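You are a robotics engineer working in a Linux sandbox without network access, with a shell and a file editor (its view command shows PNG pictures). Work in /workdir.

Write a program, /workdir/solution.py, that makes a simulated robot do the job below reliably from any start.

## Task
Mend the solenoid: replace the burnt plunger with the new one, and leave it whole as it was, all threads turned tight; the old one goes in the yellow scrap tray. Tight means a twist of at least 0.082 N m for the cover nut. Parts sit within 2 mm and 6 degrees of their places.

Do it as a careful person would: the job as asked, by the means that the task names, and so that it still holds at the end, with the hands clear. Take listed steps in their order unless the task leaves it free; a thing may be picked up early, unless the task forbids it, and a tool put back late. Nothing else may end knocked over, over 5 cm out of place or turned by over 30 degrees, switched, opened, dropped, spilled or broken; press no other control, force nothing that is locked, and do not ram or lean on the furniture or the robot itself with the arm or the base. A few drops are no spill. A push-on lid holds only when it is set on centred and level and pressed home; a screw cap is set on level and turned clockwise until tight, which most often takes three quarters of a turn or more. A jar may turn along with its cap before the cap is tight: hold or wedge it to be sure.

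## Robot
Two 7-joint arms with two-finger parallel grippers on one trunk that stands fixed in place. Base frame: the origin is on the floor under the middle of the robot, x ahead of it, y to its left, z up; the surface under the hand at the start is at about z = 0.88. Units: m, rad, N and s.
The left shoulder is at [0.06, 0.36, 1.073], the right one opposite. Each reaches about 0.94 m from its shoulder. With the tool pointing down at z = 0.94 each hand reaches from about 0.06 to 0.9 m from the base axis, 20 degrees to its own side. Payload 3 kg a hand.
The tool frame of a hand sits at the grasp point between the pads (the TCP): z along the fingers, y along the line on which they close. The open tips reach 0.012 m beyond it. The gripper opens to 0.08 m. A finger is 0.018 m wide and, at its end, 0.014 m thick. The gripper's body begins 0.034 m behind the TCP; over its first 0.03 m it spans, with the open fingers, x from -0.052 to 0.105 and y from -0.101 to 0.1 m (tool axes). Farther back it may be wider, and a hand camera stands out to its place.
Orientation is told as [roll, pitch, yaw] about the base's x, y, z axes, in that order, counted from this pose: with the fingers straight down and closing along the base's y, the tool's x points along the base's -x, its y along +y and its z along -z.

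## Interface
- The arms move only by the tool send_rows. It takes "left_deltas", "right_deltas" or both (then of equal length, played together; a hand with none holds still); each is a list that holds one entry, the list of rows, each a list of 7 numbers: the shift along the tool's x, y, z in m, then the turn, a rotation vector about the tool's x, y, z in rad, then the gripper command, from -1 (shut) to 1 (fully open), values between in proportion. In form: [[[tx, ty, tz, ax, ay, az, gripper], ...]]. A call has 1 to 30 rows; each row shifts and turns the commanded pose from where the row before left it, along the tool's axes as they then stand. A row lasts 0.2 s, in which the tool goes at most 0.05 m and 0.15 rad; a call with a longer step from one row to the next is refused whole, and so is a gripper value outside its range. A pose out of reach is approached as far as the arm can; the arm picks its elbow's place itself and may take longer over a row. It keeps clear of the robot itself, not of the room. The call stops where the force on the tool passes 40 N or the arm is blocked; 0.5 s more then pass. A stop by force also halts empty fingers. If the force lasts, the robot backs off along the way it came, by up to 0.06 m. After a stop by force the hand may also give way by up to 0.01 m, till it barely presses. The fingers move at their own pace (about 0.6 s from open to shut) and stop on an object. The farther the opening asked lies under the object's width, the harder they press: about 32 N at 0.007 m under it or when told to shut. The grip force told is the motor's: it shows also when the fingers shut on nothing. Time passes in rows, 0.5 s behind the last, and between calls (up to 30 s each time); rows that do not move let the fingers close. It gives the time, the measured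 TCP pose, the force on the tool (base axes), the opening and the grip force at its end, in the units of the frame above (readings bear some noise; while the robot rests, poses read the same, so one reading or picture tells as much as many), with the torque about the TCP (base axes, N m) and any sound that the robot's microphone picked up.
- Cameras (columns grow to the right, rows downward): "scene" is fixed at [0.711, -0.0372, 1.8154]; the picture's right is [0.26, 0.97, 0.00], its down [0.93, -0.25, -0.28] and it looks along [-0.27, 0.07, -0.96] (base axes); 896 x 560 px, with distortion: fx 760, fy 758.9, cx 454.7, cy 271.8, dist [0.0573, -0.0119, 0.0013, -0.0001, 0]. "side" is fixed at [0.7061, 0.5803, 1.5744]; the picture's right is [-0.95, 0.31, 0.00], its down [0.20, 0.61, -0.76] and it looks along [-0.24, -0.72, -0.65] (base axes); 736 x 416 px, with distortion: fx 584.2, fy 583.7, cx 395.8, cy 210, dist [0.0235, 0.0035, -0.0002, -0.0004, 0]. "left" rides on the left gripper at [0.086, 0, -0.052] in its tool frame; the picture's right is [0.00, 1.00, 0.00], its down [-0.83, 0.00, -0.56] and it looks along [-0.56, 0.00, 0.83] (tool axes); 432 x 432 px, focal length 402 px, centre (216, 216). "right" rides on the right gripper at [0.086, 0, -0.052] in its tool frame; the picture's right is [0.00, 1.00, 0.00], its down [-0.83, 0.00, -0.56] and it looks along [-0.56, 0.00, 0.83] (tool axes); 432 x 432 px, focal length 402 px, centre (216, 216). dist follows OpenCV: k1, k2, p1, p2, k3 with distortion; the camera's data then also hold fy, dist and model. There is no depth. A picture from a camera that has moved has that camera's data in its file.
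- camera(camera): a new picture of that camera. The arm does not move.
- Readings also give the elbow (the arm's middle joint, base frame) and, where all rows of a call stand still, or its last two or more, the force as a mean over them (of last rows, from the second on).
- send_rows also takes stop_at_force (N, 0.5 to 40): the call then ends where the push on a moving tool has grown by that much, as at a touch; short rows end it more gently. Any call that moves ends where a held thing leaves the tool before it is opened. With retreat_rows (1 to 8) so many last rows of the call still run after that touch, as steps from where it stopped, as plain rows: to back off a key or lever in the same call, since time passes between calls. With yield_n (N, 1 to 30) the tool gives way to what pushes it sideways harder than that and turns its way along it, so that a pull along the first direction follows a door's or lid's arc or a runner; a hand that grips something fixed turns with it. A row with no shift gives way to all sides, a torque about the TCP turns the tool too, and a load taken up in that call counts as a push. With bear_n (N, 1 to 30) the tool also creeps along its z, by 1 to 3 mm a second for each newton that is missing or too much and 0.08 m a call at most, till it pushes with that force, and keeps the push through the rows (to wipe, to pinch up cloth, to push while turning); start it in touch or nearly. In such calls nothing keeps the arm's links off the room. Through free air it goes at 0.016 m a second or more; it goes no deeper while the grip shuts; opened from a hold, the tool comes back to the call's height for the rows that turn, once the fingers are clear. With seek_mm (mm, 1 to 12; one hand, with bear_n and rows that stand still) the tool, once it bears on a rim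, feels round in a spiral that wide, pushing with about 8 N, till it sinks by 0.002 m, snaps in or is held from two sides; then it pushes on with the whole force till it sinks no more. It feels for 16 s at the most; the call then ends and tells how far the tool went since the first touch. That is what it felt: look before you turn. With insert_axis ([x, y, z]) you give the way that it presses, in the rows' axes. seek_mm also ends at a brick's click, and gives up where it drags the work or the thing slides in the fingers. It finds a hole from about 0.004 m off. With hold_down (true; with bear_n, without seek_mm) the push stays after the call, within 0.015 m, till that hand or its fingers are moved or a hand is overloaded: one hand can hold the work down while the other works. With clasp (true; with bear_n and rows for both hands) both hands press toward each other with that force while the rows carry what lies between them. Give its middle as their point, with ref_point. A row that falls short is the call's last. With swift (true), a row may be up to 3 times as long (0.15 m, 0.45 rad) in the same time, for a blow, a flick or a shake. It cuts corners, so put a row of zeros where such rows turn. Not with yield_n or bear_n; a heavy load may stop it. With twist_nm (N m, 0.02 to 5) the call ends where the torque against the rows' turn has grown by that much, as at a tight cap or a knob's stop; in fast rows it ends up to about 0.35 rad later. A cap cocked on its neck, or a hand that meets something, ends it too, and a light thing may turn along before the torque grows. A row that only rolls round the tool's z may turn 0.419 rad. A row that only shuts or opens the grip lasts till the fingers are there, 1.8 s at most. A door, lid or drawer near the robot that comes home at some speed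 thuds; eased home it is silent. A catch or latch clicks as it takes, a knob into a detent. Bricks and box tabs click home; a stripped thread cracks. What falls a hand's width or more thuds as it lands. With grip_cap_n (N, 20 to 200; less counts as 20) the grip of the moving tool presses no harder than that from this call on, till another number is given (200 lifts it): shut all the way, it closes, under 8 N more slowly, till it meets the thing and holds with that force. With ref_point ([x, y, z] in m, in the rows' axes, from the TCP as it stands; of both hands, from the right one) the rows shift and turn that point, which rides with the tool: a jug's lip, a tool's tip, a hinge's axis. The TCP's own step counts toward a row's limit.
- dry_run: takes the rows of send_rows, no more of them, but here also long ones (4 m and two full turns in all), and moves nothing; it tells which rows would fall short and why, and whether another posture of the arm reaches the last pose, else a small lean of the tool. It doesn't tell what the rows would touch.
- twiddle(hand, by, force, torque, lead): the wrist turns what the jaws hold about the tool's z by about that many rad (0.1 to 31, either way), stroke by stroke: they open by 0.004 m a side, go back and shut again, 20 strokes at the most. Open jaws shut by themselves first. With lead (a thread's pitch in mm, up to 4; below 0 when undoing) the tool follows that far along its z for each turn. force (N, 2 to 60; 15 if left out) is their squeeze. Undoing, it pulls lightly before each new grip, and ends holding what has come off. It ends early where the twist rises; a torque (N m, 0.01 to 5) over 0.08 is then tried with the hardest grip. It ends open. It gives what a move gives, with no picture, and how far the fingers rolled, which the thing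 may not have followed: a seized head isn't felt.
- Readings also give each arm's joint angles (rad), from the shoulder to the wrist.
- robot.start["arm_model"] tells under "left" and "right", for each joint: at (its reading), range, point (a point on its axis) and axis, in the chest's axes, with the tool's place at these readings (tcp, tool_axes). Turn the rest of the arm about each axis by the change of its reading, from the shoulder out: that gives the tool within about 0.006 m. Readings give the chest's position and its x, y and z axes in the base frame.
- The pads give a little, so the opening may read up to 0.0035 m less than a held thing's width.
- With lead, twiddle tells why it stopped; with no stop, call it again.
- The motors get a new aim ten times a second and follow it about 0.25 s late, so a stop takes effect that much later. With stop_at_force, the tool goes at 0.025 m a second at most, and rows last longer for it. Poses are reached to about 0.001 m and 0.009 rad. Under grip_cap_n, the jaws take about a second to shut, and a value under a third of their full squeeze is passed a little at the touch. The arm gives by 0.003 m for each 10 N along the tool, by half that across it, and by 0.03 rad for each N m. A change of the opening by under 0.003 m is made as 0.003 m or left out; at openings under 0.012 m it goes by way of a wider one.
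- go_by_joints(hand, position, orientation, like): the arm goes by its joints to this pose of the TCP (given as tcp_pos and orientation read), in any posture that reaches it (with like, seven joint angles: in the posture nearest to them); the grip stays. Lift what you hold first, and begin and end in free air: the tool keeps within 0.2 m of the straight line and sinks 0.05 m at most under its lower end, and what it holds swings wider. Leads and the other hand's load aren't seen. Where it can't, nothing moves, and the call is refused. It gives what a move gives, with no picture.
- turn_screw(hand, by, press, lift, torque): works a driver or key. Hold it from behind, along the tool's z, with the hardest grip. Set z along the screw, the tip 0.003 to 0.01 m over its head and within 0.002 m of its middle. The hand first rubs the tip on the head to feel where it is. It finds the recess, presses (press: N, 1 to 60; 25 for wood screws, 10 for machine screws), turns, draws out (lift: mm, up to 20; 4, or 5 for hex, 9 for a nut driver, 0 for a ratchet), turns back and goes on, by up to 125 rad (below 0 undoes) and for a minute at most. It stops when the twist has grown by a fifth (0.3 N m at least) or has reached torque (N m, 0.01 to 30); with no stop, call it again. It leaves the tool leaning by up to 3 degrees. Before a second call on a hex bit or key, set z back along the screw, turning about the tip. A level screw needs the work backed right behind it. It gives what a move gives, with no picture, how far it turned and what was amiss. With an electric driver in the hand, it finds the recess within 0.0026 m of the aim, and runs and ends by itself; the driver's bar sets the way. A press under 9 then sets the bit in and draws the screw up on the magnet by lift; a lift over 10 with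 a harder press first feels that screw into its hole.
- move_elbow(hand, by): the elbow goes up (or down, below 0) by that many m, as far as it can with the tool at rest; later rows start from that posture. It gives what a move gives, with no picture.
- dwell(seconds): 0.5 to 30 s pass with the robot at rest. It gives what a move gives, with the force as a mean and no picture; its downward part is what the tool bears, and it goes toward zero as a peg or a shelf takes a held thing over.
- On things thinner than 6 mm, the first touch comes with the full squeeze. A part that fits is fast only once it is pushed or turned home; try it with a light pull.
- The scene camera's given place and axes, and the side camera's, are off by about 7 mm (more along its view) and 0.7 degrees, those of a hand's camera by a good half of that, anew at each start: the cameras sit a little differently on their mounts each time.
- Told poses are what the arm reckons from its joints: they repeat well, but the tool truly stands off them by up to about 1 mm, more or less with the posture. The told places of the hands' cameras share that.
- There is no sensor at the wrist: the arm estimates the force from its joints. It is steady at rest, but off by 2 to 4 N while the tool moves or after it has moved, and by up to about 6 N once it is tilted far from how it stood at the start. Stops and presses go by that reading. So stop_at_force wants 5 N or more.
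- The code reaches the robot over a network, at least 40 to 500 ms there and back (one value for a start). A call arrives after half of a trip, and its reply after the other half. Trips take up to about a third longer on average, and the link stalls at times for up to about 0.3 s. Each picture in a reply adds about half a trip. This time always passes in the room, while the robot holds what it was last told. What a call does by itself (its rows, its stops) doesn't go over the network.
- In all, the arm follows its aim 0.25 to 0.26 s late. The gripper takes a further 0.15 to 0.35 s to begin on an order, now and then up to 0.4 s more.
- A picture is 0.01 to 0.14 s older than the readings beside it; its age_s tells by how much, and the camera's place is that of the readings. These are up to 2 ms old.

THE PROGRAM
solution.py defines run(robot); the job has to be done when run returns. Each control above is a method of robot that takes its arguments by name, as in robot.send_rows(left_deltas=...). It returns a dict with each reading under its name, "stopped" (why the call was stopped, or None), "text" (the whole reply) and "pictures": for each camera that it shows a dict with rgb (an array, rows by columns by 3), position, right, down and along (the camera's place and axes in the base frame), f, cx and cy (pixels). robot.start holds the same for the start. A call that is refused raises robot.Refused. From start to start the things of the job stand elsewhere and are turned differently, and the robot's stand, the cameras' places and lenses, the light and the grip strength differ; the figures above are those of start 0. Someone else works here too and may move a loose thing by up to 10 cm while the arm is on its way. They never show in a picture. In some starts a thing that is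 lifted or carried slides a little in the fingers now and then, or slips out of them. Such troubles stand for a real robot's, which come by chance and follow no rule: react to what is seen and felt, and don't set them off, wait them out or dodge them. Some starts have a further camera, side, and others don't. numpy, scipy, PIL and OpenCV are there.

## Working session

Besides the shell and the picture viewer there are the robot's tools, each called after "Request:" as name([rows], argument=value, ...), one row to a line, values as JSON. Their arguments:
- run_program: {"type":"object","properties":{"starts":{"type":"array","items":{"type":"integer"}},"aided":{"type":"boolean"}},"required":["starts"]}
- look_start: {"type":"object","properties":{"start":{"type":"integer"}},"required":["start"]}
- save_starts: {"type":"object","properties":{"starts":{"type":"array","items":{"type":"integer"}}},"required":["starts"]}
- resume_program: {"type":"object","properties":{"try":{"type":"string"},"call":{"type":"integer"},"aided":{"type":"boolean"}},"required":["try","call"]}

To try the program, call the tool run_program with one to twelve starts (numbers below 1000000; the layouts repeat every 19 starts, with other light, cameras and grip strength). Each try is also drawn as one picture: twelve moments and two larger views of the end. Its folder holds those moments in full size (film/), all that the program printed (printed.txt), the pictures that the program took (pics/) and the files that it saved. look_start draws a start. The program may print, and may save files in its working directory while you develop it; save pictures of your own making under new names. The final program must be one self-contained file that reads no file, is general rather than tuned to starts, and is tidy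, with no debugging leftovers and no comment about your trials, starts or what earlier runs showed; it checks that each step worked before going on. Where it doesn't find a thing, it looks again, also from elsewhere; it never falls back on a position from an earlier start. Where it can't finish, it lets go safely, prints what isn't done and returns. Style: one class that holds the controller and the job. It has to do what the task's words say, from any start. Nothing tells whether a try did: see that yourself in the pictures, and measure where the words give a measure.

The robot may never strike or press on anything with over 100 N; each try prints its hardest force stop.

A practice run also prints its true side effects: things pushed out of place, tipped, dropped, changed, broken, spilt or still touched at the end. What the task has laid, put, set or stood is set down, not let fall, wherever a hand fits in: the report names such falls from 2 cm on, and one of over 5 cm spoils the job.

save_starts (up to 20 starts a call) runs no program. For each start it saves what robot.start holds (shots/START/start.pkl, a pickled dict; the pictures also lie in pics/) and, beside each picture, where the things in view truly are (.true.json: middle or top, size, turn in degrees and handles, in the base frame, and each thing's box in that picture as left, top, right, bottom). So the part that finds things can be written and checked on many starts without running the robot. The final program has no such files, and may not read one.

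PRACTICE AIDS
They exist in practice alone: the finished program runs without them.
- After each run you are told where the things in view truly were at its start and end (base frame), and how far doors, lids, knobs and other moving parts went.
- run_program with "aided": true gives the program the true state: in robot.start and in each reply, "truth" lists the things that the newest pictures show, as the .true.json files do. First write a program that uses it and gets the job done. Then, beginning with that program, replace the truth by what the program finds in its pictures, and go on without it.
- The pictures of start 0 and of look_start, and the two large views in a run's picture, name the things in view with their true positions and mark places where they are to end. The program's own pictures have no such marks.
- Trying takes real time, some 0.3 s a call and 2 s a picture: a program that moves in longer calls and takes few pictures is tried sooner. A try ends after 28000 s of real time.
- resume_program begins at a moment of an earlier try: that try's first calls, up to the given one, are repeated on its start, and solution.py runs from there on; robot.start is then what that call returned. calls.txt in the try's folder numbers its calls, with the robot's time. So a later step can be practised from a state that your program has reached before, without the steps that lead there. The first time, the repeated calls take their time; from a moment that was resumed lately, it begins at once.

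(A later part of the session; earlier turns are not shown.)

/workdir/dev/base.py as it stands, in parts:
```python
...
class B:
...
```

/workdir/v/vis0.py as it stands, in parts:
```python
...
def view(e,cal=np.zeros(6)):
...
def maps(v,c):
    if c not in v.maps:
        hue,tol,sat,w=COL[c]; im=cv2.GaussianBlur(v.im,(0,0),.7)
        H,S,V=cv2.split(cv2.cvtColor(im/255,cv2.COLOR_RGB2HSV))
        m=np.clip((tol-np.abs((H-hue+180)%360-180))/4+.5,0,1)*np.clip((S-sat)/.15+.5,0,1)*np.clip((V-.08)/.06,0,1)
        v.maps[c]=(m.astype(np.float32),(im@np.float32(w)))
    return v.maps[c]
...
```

View /workdir/my/m.png

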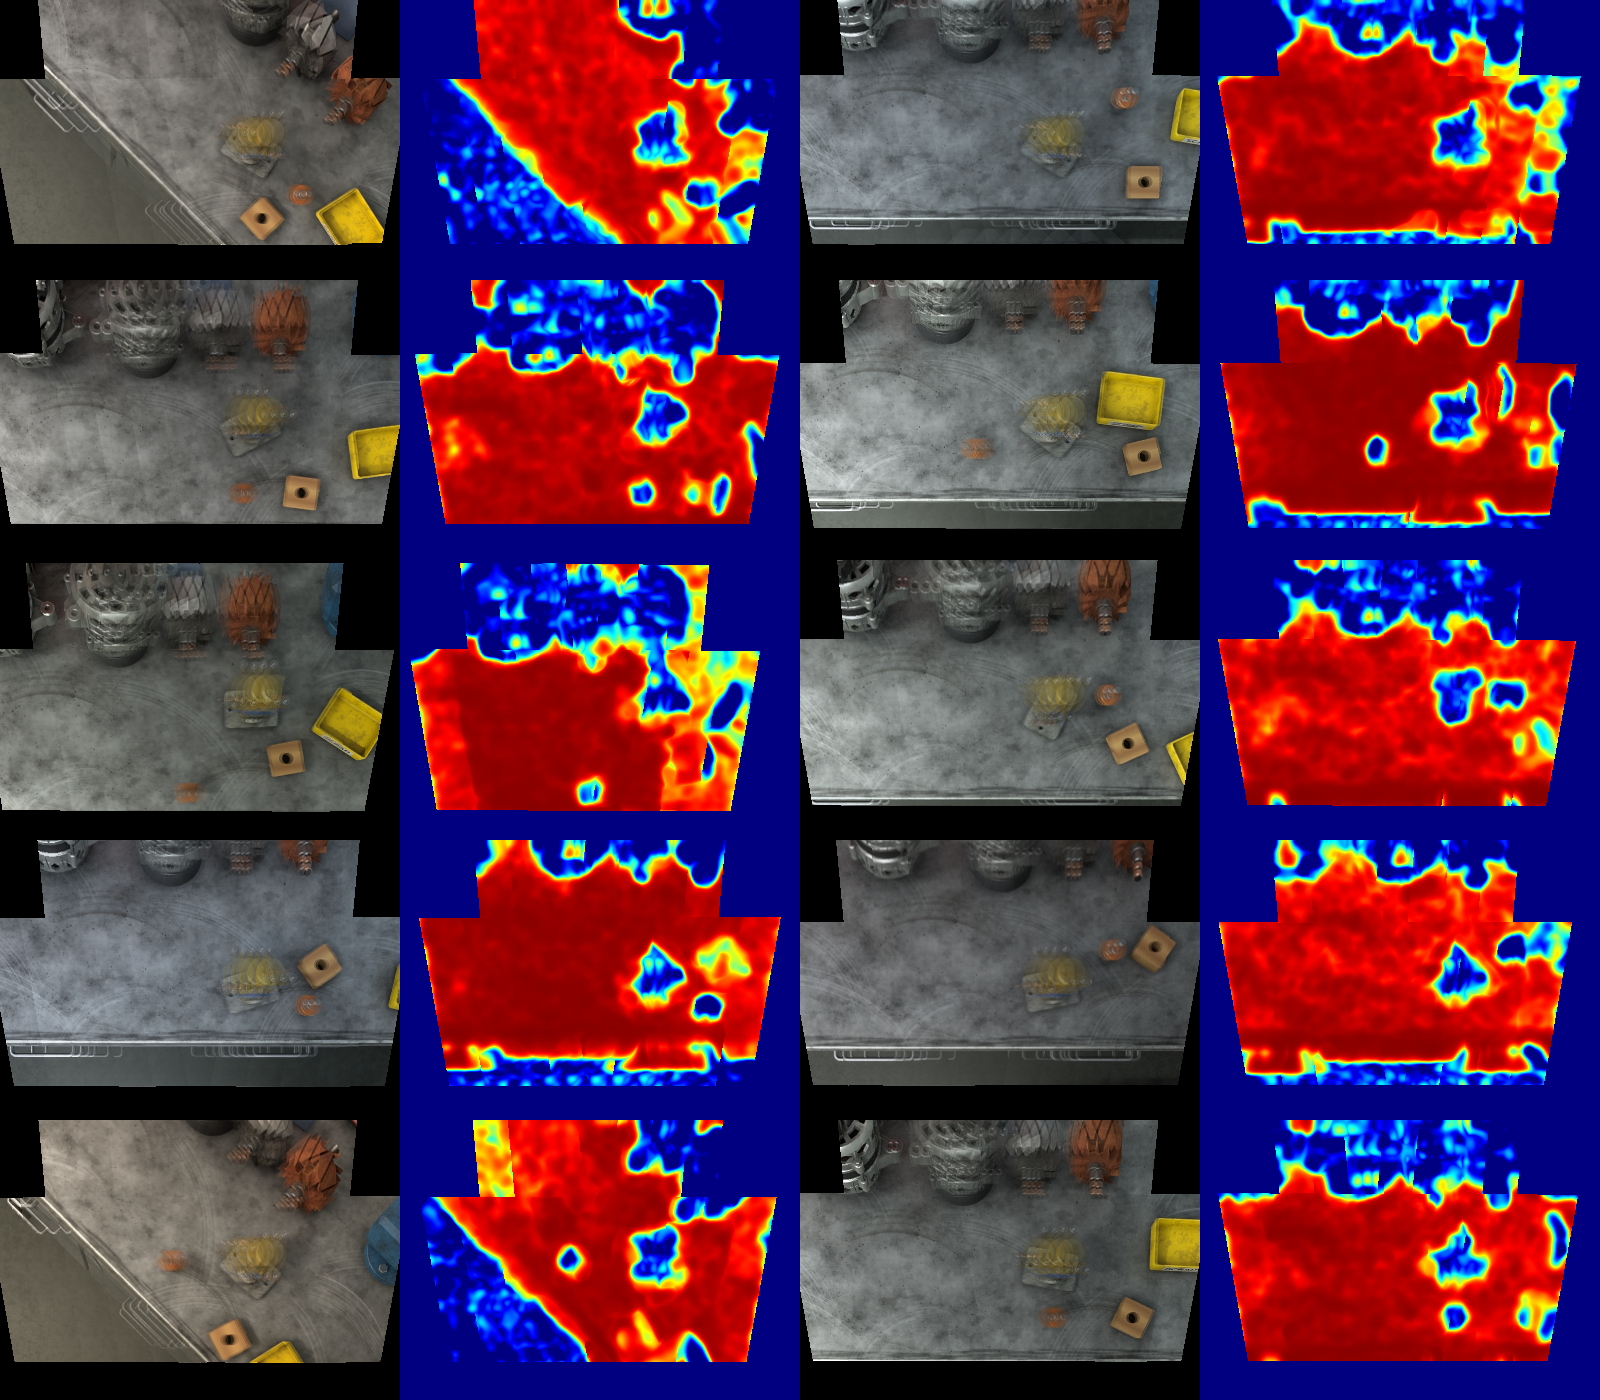

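```bash
mkdir -p /workdir/src && cd /workdir/src && cat > a_geom.py <<'E'
"""Mend a solenoid: take it apart, swap its burnt plunger for the new one, and screw it together again."""
from types import SimpleNamespace as Record

import cv2
import numpy as np
from scipy.optimize import least_squares
from scipy.spatial.transform import Rotation

MM = 1e-3
TURN = 2 * np.pi
UP = np.array([0.0, 0.0, 1.0])


# ---------------------------------------------------------------- geometry

def wrap(angle, period=TURN):
    return (angle + period / 2) % period - period / 2


def heading(angle):
    return np.stack([np.cos(angle), np.sin(angle)], -1)


def bearing(vector):
    return np.arctan2(vector[1], vector[0])


def rotation(vector):
    return Rotation.from_rotvec(vector).as_matrix()


def rotation_vector(matrix):
    return Rotation.from_matrix(matrix).as_rotvec()


def at_height(xy, z):
    xy = np.asarray(xy, float)[..., :2]
    return np.concatenate([xy, np.broadcast_to(z, xy.shape[:-1])[..., None]], -1)


def apart(a, b):
    return np.linalg.norm(np.asarray(a)[..., :2] - np.asarray(b)[..., :2], axis=-1)


def frame(origin, axes=np.eye(3)):
    return Record(t=np.array(origin, float), R=np.array(axes, float))


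def upright(origin, yaw=0.0):
    return frame(origin, rotation(yaw * UP))


def outward(pose, points):
    """From the coordinates of a pose to those of its parent."""
    return points @ pose.R.T + pose.t


def inward(pose, points):
    return (points - pose.t) @ pose.R


def compose(a, b):
    return frame(outward(a, b.t), a.R @ b.R)


def relative(a, b):
    return frame(inward(a, b.t), a.R.T @ b.R)


def yaw_of(pose):
    return bearing(pose.R[:, 0])


def tilt_of(pose):
    return np.arccos(np.clip(pose.R[2, 2], -1, 1))


def tool_axes(yaw, lean=0.0):
    """Fingers down, turned by yaw, then leaning about the closing line (above 0 the camera swings overhead)."""
    return rotation(yaw * UP) @ np.diag([-1.0, 1.0, -1.0]) @ rotation([0, lean, 0])

E
cat > c_vision.py <<'E'

# ---------------------------------------------------------------- pictures

# hue, hue tolerance, least saturation, and a mix of R, G, B that is zero on any grey
COLOURS = {'blue': (220, 20, 0.45, (-1, 0, 1)), 'gold': (48, 12, 0.35, (0.5, 0.5, -1)),
           'red': (356, 14, 0.5, (1, -0.5, -0.5)), 'orange': (23, 10, 0.45, (1, 0, -1)),
           'yellow': (52, 10, 0.65, (0.5, 0.5, -1))}


def camera_pose(picture):
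    axes = np.c_[picture['right'], picture['down'], picture['along']]
    return frame(picture['position'], Rotation.from_matrix(axes).as_matrix())


def make_view(picture, camera, tool=None, gap=0.0):
    """A picture made ready for measuring: no distortion, greys balanced, with the camera's pose."""
    f, cx, cy, rgb = picture['f'], picture['cx'] - 0.5, picture['cy'] - 0.5, picture['rgb']
    if picture.get('dist') is not None:
        lens = np.array([[f, 0, cx], [0, picture.get('fy', f), cy], [0, 0, 1]])
        rgb = cv2.undistort(rgb, lens, np.float64(picture['dist']), None, np.array([[f, 0, cx], [0, f, cy], [0, 0, 1]]))
    image = np.float32(rgb)
    some = image[::4, ::4].reshape(-1, 3)
    greys = some[(some.min(1) > 30) & (some.max(1) < 235) & (some.min(1) > 0.7 * some.max(1))]
    if len(greys) > 200:
        image /= np.median(greys / greys.mean(1, keepdims=True), 0)
    image = cv2.GaussianBlur(image, (0, 0), 0.7)
    return Record(image=image, grey=image.mean(2), hsv=cv2.split(cv2.cvtColor(image / 255, cv2.COLOR_RGB2HSV)), maps={},
                  f=f, centre=np.array([cx, cy]), size=np.array(rgb.shape[1::-1]), camera=camera, tool=tool, gap=gap)


def colour_maps(view, colour):
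    """How surely each pixel has this colour, and how strongly."""
    if colour not in view.maps:
        hue, tolerance, saturation, mix = COLOURS[colour]
        h, s, v = view.hsv
        sure = (np.clip((tolerance - np.abs(wrap(h - hue, 360))) / 4 + 0.5, 0, 1)
                * np.clip((s - saturation) / 0.15 + 0.5, 0, 1) * np.clip((v - 0.08) / 0.06, 0, 1))
        view.maps[colour] = np.float32(sure), view.image @ np.float32(mix)
    return view.maps[colour]


def project(view, points):
    local = inward(view.camera, points)
    return view.f * local[..., :2] / np.maximum(local[..., 2:], 1e-3) + view.centre


def unproject(view, pixels, z):
    ray = at_height((pixels - view.centre) / view.f, 1.0) @ view.camera.R.T
    return view.camera.t + ray * (z - view.camera.t[2]) / np.minimum(ray[..., 2:], -1e-3)


def inside(view, pixels, margin=5):
    return ((pixels > margin) & (pixels < view.size - 1 - margin)).all(-1)


def sample(image, pixels):
    grid = np.float32(pixels).reshape(len(pixels), -1, 2)
    values = cv2.remap(image, grid, None, cv2.INTER_LINEAR, borderMode=cv2.BORDER_REPLICATE)
    return values.reshape(pixels.shape[:-1])


def finger_hulls(view):
    if view.tool is None:
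        return []
    outline = ((-1, 13), (15.5, 13), (-1, -30), (20, -8), (40, -30))
    return [outward(view.tool, np.array([[x * MM, side * (view.gap / 2 + y * MM), z * MM]
                                         for x in (-9.5, 9.5) for y, z in outline])) for side in (-1, 1)]


def paint(view, hulls, canvas, value):
    for hull in hulls:
        cv2.fillConvexPoly(canvas, cv2.convexHull(np.int32(np.clip(project(view, hull), -9e3, 9e3))), value)
    return canvas


def image_normals(view, points, tangents, normals):
    pixels = project(view, points)
    along = project(view, points + 1e-4 * tangents) - pixels
    across = along[:, ::-1] * [1, -1] / (np.linalg.norm(along, axis=1, keepdims=True) + 1e-9)
    side = ((project(view, points + 1e-4 * normals) - pixels) * across).sum(1, keepdims=True)
    return pixels, across * np.sign(side)


def silhouette(solid, eye):
    """Points of a prism's outline as seen from eye, with their tangents and outward normals."""
    near, far = solid.z[::-1] if eye[2] > np.mean(solid.z) else solid.z
    points, tangents, normals = [], [], []
    for number, loop in enumerate(solid.loops):
        tangent = at_height(np.roll(loop, -1, 0) - np.roll(loop, 1, 0), 0.0)
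        tangent /= np.linalg.norm(tangent, axis=1, keepdims=True)
        normal = np.cross(tangent, UP)
        facing = ((eye[:2] - loop) * normal[:, :2]).sum(1) > 0
        points.append(at_height(loop, np.where(facing, far, near)))
        tangents.append(tangent)
        normals.append(normal)
        heights = np.arange(solid.z[0] + MM, solid.z[1] - MM, 1.2 * MM)
        for i in np.flatnonzero(facing != np.roll(facing, 1)) if number == 0 else []:
            points.append(at_height(np.tile(loop[i], (len(heights), 1)), heights))
            tangents.append(np.tile(UP, (len(heights), 1)))
            normals.append(np.tile(normal[i], (len(heights), 1)))
    return np.vstack(points), np.vstack(tangents), np.vstack(normals)


def model_edges(view, model, pose, hidden=()):
    """The model's visible colour edges, by colour: their points, pixels and normals (pointing off the colour)."""
    eye = inward(pose, view.camera.t)
    model = sorted(model, key=lambda s: (s.z[0] * np.sign(eye[2]), -apart(s.loops[0].mean(0), eye)))
    ids = np.zeros(view.grey.shape, np.uint8)
    for number, solid in enumerate(model, 1):
        low, high = ([np.int32(16 * np.clip(project(view, outward(pose, at_height(loop, z))), -2e3, 2e3))
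                      for loop in solid.loops] for z in solid.z)
        for a, b in zip(low, high):
            for wall in np.stack([a, np.roll(a, 1, 0), np.roll(b, 1, 0), b], 1):
                cv2.fillConvexPoly(ids, wall, number, cv2.LINE_8, 4)
        cv2.fillPoly(ids, high if eye[2] > solid.z[0] else low, number, cv2.LINE_8, 4)
    paint(view, [*hidden, *finger_hulls(view)], ids, 255)
    colours = np.array(['none'] + [solid.colour for solid in model] + ['none'] * (255 - len(model)))
    groups = {}
    for number, solid in enumerate(model, 1):
        if not solid.measured:
            continue
        points, tangents, normals = silhouette(solid, eye)
        pixels, across = image_normals(view, outward(pose, points), tangents @ pose.R.T, normals @ pose.R.T)
        own, near, far = (ids[tuple(np.clip(np.int32(pixels + step * across + 0.5), 0, view.size - 1).T[::-1])]
                          for step in (-1.5, 1.7, 3.5))
        free = inside(view, pixels) & (own == number) & (near < number) & (far < number)
        for colour in COLOURS:
            if colour == solid.colour:
                keep, sign = free & (colours[near] != colour) & (colours[far] != colour), 1
            else:
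                keep, sign = free & (colours[near] == colour) & (colours[far] == colour) & (solid.colour == 'steel'), -1
            if keep.any():
                groups.setdefault(colour, []).append(np.c_[points, pixels, sign * across][keep])
    return {colour: np.split(np.vstack(rows), [3, 5], axis=1) for colour, rows in groups.items()}


def strongest_step(slope, weight, offsets):
    """Per row, the offset of the peak of slope that weight favours, and whether there is one."""
    rows, last = np.arange(len(slope)), slope.shape[1] - 2
    best = np.clip((slope * weight).argmax(1), 1, last)
    found = (slope * weight)[rows, best] > 4
    for _ in range(2):
        best = np.clip(best + (slope[rows, best + 1] > slope[rows, best]) - (slope[rows, best - 1] > slope[rows, best]), 1, last)
    a, b, c = (slope[rows, best + step] for step in (-1, 0, 1))
    return offsets[best] + 0.25 * np.clip((a - c) / np.minimum(a - 2 * b + c, -1e-6), -1, 1), found & (b >= a) & (b >= c)


def match_edges(view, edges, reach):
    """Seeks each model edge within reach pixels; gives the points, pixels and normals of those found."""
    offsets = np.arange(-reach - 2, reach + 2.1, 0.5)
    rows = [np.zeros((0, 7))]
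    for colour, (points, pixels, normals) in edges.items():
        sure, strength = (sample(m, pixels[:, None] + offsets[:, None] * normals[:, None]) for m in colour_maps(view, colour))
        weight = sure[:, :-8] * (1.15 - sure[:, 8:]) * np.exp(-0.5 * (offsets[4:-4] / (reach + 1)) ** 2)
        shift, found = strongest_step(strength[:, 2:-6] - strength[:, 6:-2], weight, offsets[4:-4])
        rows.append(np.c_[points, pixels + shift[:, None] * normals, normals][found])
    return np.split(np.vstack(rows), [3, 5], axis=1)


def misfit(view, pose, matches):
    points, pixels, normals = matches
    return ((pixels - project(view, outward(pose, points))) * normals).sum(1)


def refine(view, model, guess, slack, reaches=(6, 3, 2, 2), hidden=(), start=None):
    """Fits the model's edges to the picture. slack is how far the pose may stray from guess (x, y, z, then turns).

    The pose comes back with its quality, the share of the visible edge points that lie on an edge in the picture.
    """
    pose, stiffness = start or guess, 1 / np.square(slack)
    for reach in reaches:
        edges = model_edges(view, model, pose, hidden)
        matches = points, _, normals = match_edges(view, edges, reach)
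        for _ in range(3):
            world = outward(pose, points)
            local = inward(view.camera, world)
            slope = (view.f / local[:, 2:] * np.c_[normals, -(normals * local[:, :2]).sum(1) / local[:, 2]]) @ view.camera.R.T
            jacobian = np.c_[slope, np.cross(world - pose.t, slope)]
            error = misfit(view, pose, matches)
            weighted = jacobian.T / (1 + (error / (0.35 * reach)) ** 2) ** 2
            strayed = np.r_[pose.t - guess.t, rotation_vector(pose.R @ guess.R.T)]
            step = np.linalg.solve(weighted @ jacobian + np.diag(stiffness), weighted @ error - stiffness * strayed)
            pose = frame(pose.t + step[:3], rotation(step[3:]) @ pose.R)
    visible = sum(len(group[0]) for group in edges.values())
    pose.quality = (np.abs(misfit(view, pose, matches)) < 1.2).sum() / max(visible, 40)
    pose.matches = matches
    return pose

E
cat > /workdir/v/dv.py <<'E'
import pickle,sys
exec(open('/workdir/src/a_geom.py').read())
import os
if os.path.exists('/workdir/src/b_parts.py'): exec(open('/workdir/src/b_parts.py').read())
exec(open('/workdir/src/c_vision.py').read())
if os.path.exists('/workdir/src/d_find.py'): exec(open('/workdir/src/d_find.py').read())
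np.set_printoptions(precision=2,suppress=True,linewidth=170)
_a=np.arcsin(.5627); MOUNT=frame([.0865,0,-.0517],[[0,-np.cos(_a),-np.sin(_a)],[1,0,0],[0,-np.sin(_a),np.cos(_a)]])
CALS=pickle.load(open('/workdir/v/cals2.pkl','rb'))
RUNS=['012_start%d'%i for i in (3,5,6,7,8,12,14,17,18)]
def mount(r): c=CALS[r]; return compose(MOUNT,frame(c[:3],rotation(c[3:])))
def load(r): return pickle.load(open(f'/workdir/runs/{r}/log.pkl','rb'))
def V(e,m=MOUNT):
    h=e['cam']
    if h=='scene': v=make_view(e['pic'],camera_pose(e['pic']))
    else:
        tool=frame(e['read'][h+'_tcp_pos'],Rotation.from_euler('xyz',e['read'][h+'_orientation']).as_matrix()@np.diag([-1.,1,-1]))
        v=make_view(e['pic'],compose(tool,m),tool,e['read'][h+'_finger_gap'])
    v.raw=e['pic']['rgb']; v.e=e; return v
def tr(e,name): return [t for t in e['truth'] if t['name']==name and 'centre' in t]
def truth(e,name):
    L=tr(e,name)
    if not L: return None
    t=L[0]; a=np.radians(t['yaw']+90); off={'solenoid body':.0052,'solenoid cover':.0073}.get(name,0)
    return upright(at_height(np.array(t['centre'][:2])-off*heading(a),t['foot_top_z'][0]),a)
def draw(v,model,pose,sc=2,crop=None,hidden=()):
    im=cv2.resize(v.raw,None,fx=sc,fy=sc,interpolation=cv2.INTER_CUBIC)
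    for P,U,N in model_edges(v,model,pose,hidden).values():
        for u in U: cv2.circle(im,tuple(np.int32((u+.5)*sc)),1,(255,0,255),-1)
    if crop:
        c=np.int32(project(v,outward(pose,crop[1]*UP))*sc); w=crop[0]//2; im=np.pad(im,((w,w),(w,w),(0,0))); c=np.clip(c,0,432*sc-1); im=im[c[1]:c[1]+2*w,c[0]:c[0]+2*w]
    return im
def mont(ims,cols,name='/workdir/my/m.png'):
    ims=list(ims)
    while len(ims)%cols: ims.append(ims[0]*0)
    cv2.imwrite(name,np.vstack([np.hstack(ims[i:i+cols]) for i in range(0,len(ims),cols)])[...,::-1])
E
cat > /workdir/v/g7.py <<'E'
from dv import *
def circle(r,at=(0,0),n=48): return r*heading(np.linspace(0,TURN,n,endpoint=False))+at
def lugged(r,tip,taper,SR=39):
    a=np.linspace(0,TURN,1441); side=np.linspace(-1,1,61)*np.radians(90-taper)
    reach=((SR*np.cos(side)+tip)/np.maximum(np.cos(wrap(a,TURN/3)[:,None]-side),1e-6)).min(1)
    p=np.maximum(r,reach)[:,None]*heading(a); s=np.r_[0,np.cumsum(apart(p[1:],p[:-1]))]; t=np.linspace(0,s[-1],150,endpoint=False)
    return np.c_[np.interp(t,s,p[:,0]),np.interp(t,s,p[:,1])]
def prism(colour,z0,z1,*loops,measured=True): return Record(colour=colour,z=np.array([z0,z1])*MM,loops=[l[::-1 if i else 1]*MM for i,l in enumerate(loops)],measured=measured)
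def dims(sets,make,D,keys,sig):
    for it in range(5):
        M=make(D); H=np.eye(len(keys))*3; b=np.zeros(len(keys)); q=[]; Ms=[make({**D,k:D[k]+.03}) for k in keys]
        for S in sets:
            v,g=S[:2]; o=refine(v,M,g,sig,(8,5,3) if it==0 else (3,2),start=S[2] if len(S)>2 else None); S[2:]=[o]
            P,U,N=m=o.matches; r=misfit(v,o,m); q.append(o.quality); eye=inward(o,v.camera.t)
            if o.quality<.3: continue
            W=outward(o,P); L=inward(v.camera,W); g_=(v.f/L[:,2:]*np.c_[N,-(N*L[:,:2]).sum(1)/L[:,2]])@v.camera.R.T; J=np.c_[g_,np.cross(W-o.t,g_)]
            from scipy.spatial import cKDTree
            A0=[silhouette(s,eye)[0] for s in M]; idx=cKDTree(np.vstack(A0)).query(P)[1]; K=[]
            for m2 in Ms:
                dP=[]
                for s,a in zip(m2,A0):
                    a2=silhouette(s,eye)[0]; dd=a2[cKDTree(a2).query(a)[1]]-a; dd[np.linalg.norm(dd,axis=1)>1e-4]=0; dP.append(dd)
                K.append(((np.vstack(dP)[idx]/.03@o.R.T)*g_).sum(1))
            K=np.array(K).T; w=1/(1+(r/(1.5 if it<3 else .8))**2)**2; pr=1/np.square(sig); x=np.r_[o.t-g.t,rotation_vector(o.R@g.R.T)]
            A=np.linalg.inv((J.T*w)@J+np.diag(pr)); B=(K.T*w)@J; H+=(K.T*w)@K-B@A@B.T; b+=K.T@(w*r)-B@A@(J.T@(w*r)-pr*x)
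        D={**D,**{k:D[k]+x for k,x in zip(keys,np.linalg.solve(H,b))}}
    print({k:round(float(D[k]),2) for k in keys},'q',np.percentile(q,[0,25,50,100]),'dz',np.mean([(s[2].t-s[1].t)[2] for s in sets])*1e3,np.std([(s[2].t-s[1].t)[2] for s in sets])*1e3); return D
def ST(D): return D['SR']*heading(np.arange(3)*TURN/3)
def cover(D,z=0): return [prism('gold',z,z+D['cz'],lugged(D['cr'],D['ct'],D['ctp'],D['SR']),*[circle(D['h'],s,20) for s in ST(D)]),prism('gold',z+D['cz'],z+D['dz'],circle(D['dr'])),prism('gold',z+D['dz'],z+18,circle(D['dr2']))]
def seal(D): return [prism('grey',60,D['sz'],lugged(31.5,7,20),circle(24),measured=False),prism('blue',D['sz'],77,lugged(D['sr'],D['st'],D['stp'],D['SR']),circle(D['si'])),*[prism('steel',77,D['tz'],circle(D['tr'],s,20)) for s in ST(D)],*[prism('steel',D['tz'],D['tt'],circle(D['tr2'],s,20)) for s in ST(D)]]
def shield(D): return [prism('red',0,D['fz'],circle(D['fr'])),prism('red',D['fz'],D['hz'],circle(D['hr']))]
def plunger(D): return [prism('grey',0,D['z0'],circle(10),measured=False),prism('orange',D['z0'],D['z1'],circle(D['r'])),prism('steel',D['z1'],D['wz'],circle(D['wr'])),prism('grey',D['wz'],62,circle(5.7),measured=False)]
if __name__=='__main__':
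    S={k:[] for k in 'csrp'}
    for r in RUNS:
        for e in load(r):
            k,n={'left solenoid cover':('c','solenoid cover'),'over solenoid cover':('c','solenoid cover'),'over burnt plunger':('s','solenoid body'),'far burnt plunger':('s','solenoid body'),'over arc shield':('r','arc shield'),'left arc shield':('r','arc shield'),'over new plunger':('p','new plunger'),'at new plunger':('p','new plunger')}.get(e['tag'],(0,0))
            if k and truth(e,n) and truth(e,n).t[2]<.885: S[k].append([V(e,mount(r)),truth(e,n)])
    sig=np.array([.003,.003,.0003,.002,.002,.1]); ims=[]
    for k,f,D in(('c',cover,dict(SR=39,cz=3,cr=31.3,ct=7.5,ctp=19.7,h=3.5,dz=14,dr=22.5,dr2=20)),('s',seal,dict(SR=39,sz=72,sr=33.4,st=7.5,stp=23,si=23.7,tz=93,tr=3,tr2=2.2,tt=94)),('r',shield,dict(fz=2,fr=21,hz=19.5,hr=9)),('p',plunger,dict(z0=38,z1=41,r=19,wz=42.5,wr=8.5))):
        D=dims(S[k],f,D,list(D),sig); ims+=[draw(s[0],f(D),s[2],2,(480,{'s':.075,'p':.04}.get(k,.005))) for s in S[k][1:8:3]]
    mont(ims,4)
E
cd /workdir/v && time python3 g7.py
```

```text
{'SR': 38.33, 'cz': 3.07, 'cr': 31.28, 'ct': 7.8, 'ctp': 18.46, 'h': 3.5, 'dz': 14.0, 'dr': 22.5, 'dr2': 19.8} q [0.91 0.93 0.95 1.  ] dz -0.006670033274147613 0.5443692591738295
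{'SR': 38.44, 'sz': 72.0, 'sr': 33.35, 'st': 7.85, 'stp': 21.59, 'si': 23.63, 'tz': 91.53, 'tr': 3.32, 'tr2': 2.6, 'tt': 92.84} q [0.79 0.88 0.9  0.97] dz -0.0007779970001703385 0.47997674097863074
{'fz': 1.09, 'fr': 20.89, 'hz': 18.65, 'hr': 9.33} q [0.55 1.   1.   1.  ] dz -0.007911543534884952 0.10043534306917835
{'z0': 36.5, 'z1': 39.93, 'r': 18.49, 'wz': 41.05, 'wr': 8.75} q [0.15 0.77 0.81 0.98] dz -0.02421727421363003 0.059344677114538114
real	0m5.662s
user	0m5.357s
sys	0m0.451s
```

View /workdir/my/m.png

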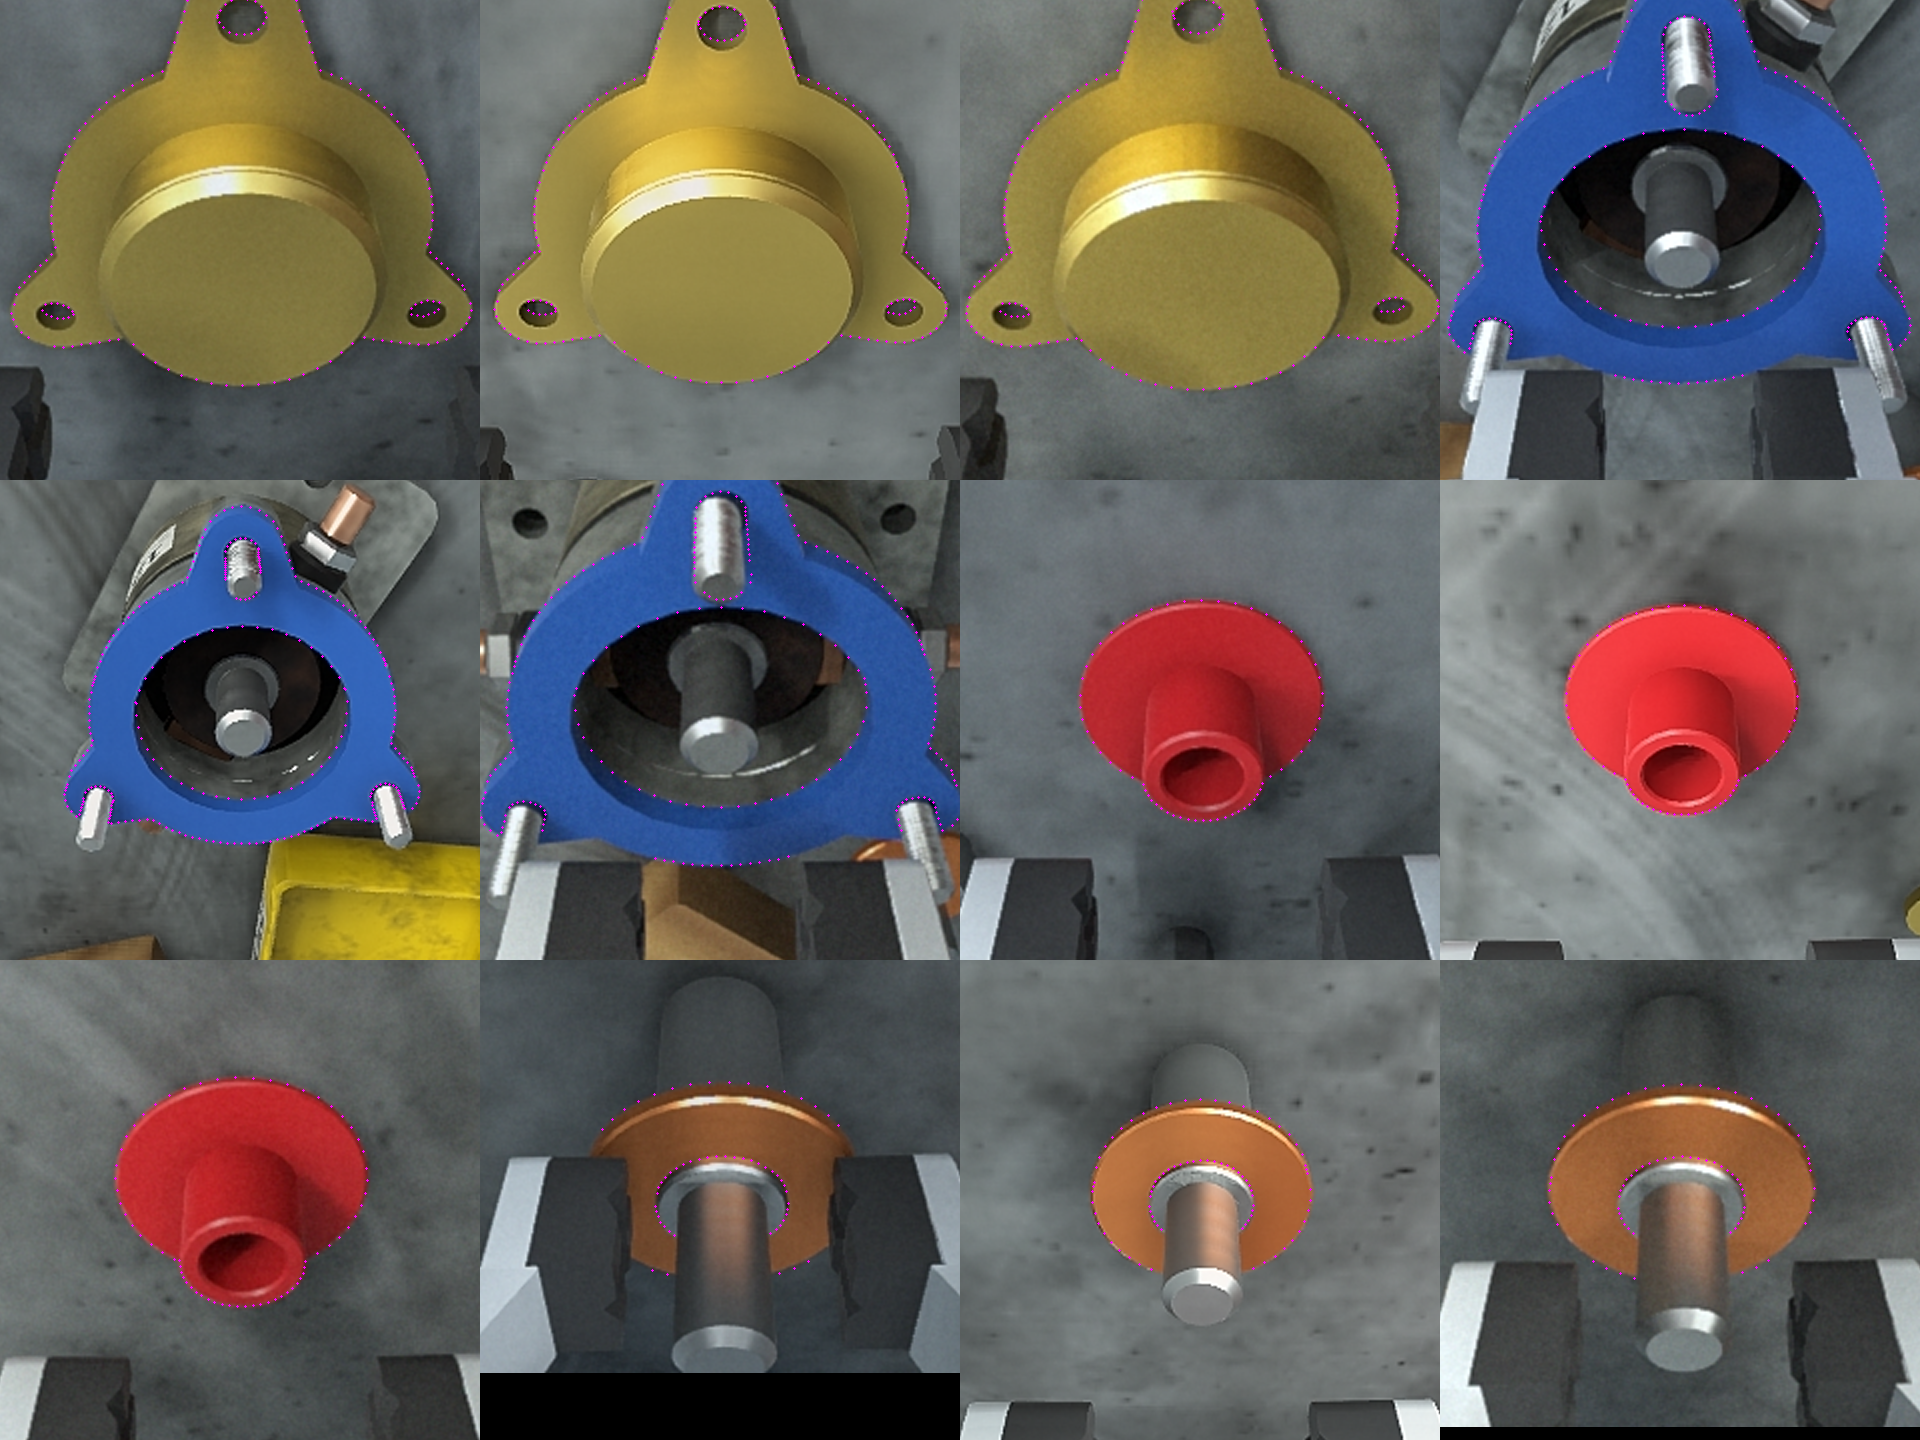

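```bash
cd /workdir/v && cat > n3.py <<'E'
from dv import *
C=.2*MM
def rect(v,P,half):
    a=bearing(v.camera.t-P); g=np.arange(-half,half+C/2,C); X,Y=np.meshgrid(g,g,indexing='ij'); F=upright(P,a)
    return np.log(sample(v.grey,project(v,outward(F,np.dstack([X,Y,0*X]))))+15),F
g=np.arange(-35,36)*.2; X,Y=np.meshgrid(g,g,indexing='ij'); r=np.hypot(X,Y); c=X/np.maximum(r,1e-6)
T=np.where(r<3.1,-1,0)+np.where((r>=3.1)&(r<5.3),.5,0)+np.where((r>=5.3)&(r<6.3),np.maximum(c,0),0); T=cv2.GaussianBlur(np.float32(T),(0,0),1.5)
out=[]
for tags in(('left cover nut','over cover nut','at cover nut'),('far cover nut',),('lifted cover nut','carried cover nut','before cover nut')):
    A=[];sc=[]
    for r_ in RUNS:
        for e in load(r_):
            if e['tag'] in tags and tr(e,'cover nut'):
                v=V(e,mount(r_)); t=min(tr(e,'cover nut'),key=lambda t:np.linalg.norm(v.tool.t-t['centre'])); P=np.array(t['centre'])+[0,0,.0057]
                if 'left' in e['tag'] or 'far' in e['tag'] or 'over' in e['tag']: P[2]=.891
                I,F=rect(v,P,.012); s=cv2.matchTemplate(np.float32(I),T,cv2.TM_CCOEFF_NORMED); i,j=np.unravel_index(s.argmax(),s.shape); sc.append(s.max())
                if min(i,j)>9 and max(i,j)<41: p=I[i-10:i+81,j-10:j+81]; A.append((p-p.mean())/p.std())
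    print(len(A),len(sc),np.percentile(sc,[0,10,50,100])); m=np.mean(A,0); out+=[m,np.std(A,0)*2-1.5]
    print(m[::2,45].round(1).tolist()); print(m[45,::2].round(1).tolist())
mont([cv2.cvtColor(cv2.resize(np.uint8(np.clip(m*50+128,0,255)),None,fx=3,fy=3),cv2.COLOR_GRAY2RGB) for m in out],6)
E
python3 n3.py | sed -E 's/([0-9]\.[0-9])[0-9]{6,}/\1/g'
```

```text
43 46 [0.6  0.7  0.85 0.89]
[0.1, 0.1, 0.1, 0.1, 0.1, 0.2, 0.4, 0.5, 0.6, 0.6, 0.6, 1.0, 1.5, 1.7, 1.2, -0.1, -1.1, -1.5, -1.6, -1.6, -1.7, -1.7, -1.8, -2.0, -2.2, -2.5, -2.5, -2.7, -2.7, -2.0, -0.6, 0.4, 0.6, 1.1, 2.0, 3.0, 3.0, 2.5, 1.5, 0.6, 0.5, 0.4, 0.4, 0.3, 0.3, 0.3]
[-0.1, -0.1, -0.1, -0.1, -0.1, -0.1, -0.1, -0.1, 0.0, 0.3, 0.6, 0.6, 0.5, 0.5, 0.2, -1.2, -2.9, -3.2, -3.0, -2.7, -2.5, -2.2, -2.0, -1.8, -1.6, -1.3, -1.2, -1.1, -1.0, -0.8, -0.8, -0.6, 0.2, 0.6, 0.6, 0.6, 0.6, 0.2, -0.2, -0.5, -0.6, -0.6, -0.6, -0.6, -0.5, -0.5]
11 11 [0.88 0.89 0.89 0.91]
[0.2, 0.2, 0.2, 0.1, 0.2, 0.3, 0.6, 0.8, 0.8, 0.8, 1.0, 1.0, 1.0, 0.8, 0.5, -0.4, -1.1, -1.3, -1.6, -1.7, -2.0, -2.4, -2.7, -3.0, -3.2, -3.2, -3.4, -3.5, -3.4, -2.5, -0.8, 0.4, 0.8, 1.0, 1.2, 1.7, 2.0, 1.7, 1.2, 0.6, 0.3, 0.1, 0.0, -0.0, -0.1, -0.1]
[0.2, 0.2, 0.1, 0.1, 0.1, 0.1, 0.1, 0.1, 0.4, 0.8, 1.0, 1.0, 1.1, 0.8, 0.3, -1.1, -2.7, -3.4, -3.4, -3.2, -3.2, -3.0, -3.0, -2.7, -2.7, -2.5, -2.2, -1.7, -1.3, -1.2, -1.0, -0.5, 0.2, 0.8, 1.0, 1.0, 0.8, 0.4, -0.2, -0.6, -0.8, -1.0, -0.8, -0.8, -0.8, -0.8]
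11 81 [0.08 0.14 0.24 0.41]
[-1.3, -1.1, -0.8, -0.6, -0.4, -0.3, -0.2, -0.1, -0.0, 0.0, 0.1, 0.1, 0.0, -0.1, -0.2, -0.3, -0.4, -0.5, -0.6, -0.6, -0.6, -0.6, -0.6, -0.6, -0.4, -0.3, -0.2, -0.1, -0.1, 0.0, 0.1, 0.2, 0.3, 0.3, 0.4, 0.5, 0.5, 0.6, 0.6, 0.6, 0.6, 0.6, 0.8, 0.8, 0.8, 0.8]
[1.0, 1.0, 1.0, 0.8, 0.8, 0.6, 0.6, 0.4, 0.4, 0.3, 0.2, 0.1, -0.0, -0.2, -0.3, -0.4, -0.4, -0.5, -0.5, -0.5, -0.5, -0.5, -0.6, -0.6, -0.6, -0.8, -0.8, -1.0, -0.8, -0.8, -0.6, -0.5, -0.4, -0.4, -0.4, -0.4, -0.3, -0.3, -0.2, -0.1, -0.0, 0.0, 0.1, 0.1, 0.1, 0.1]
```

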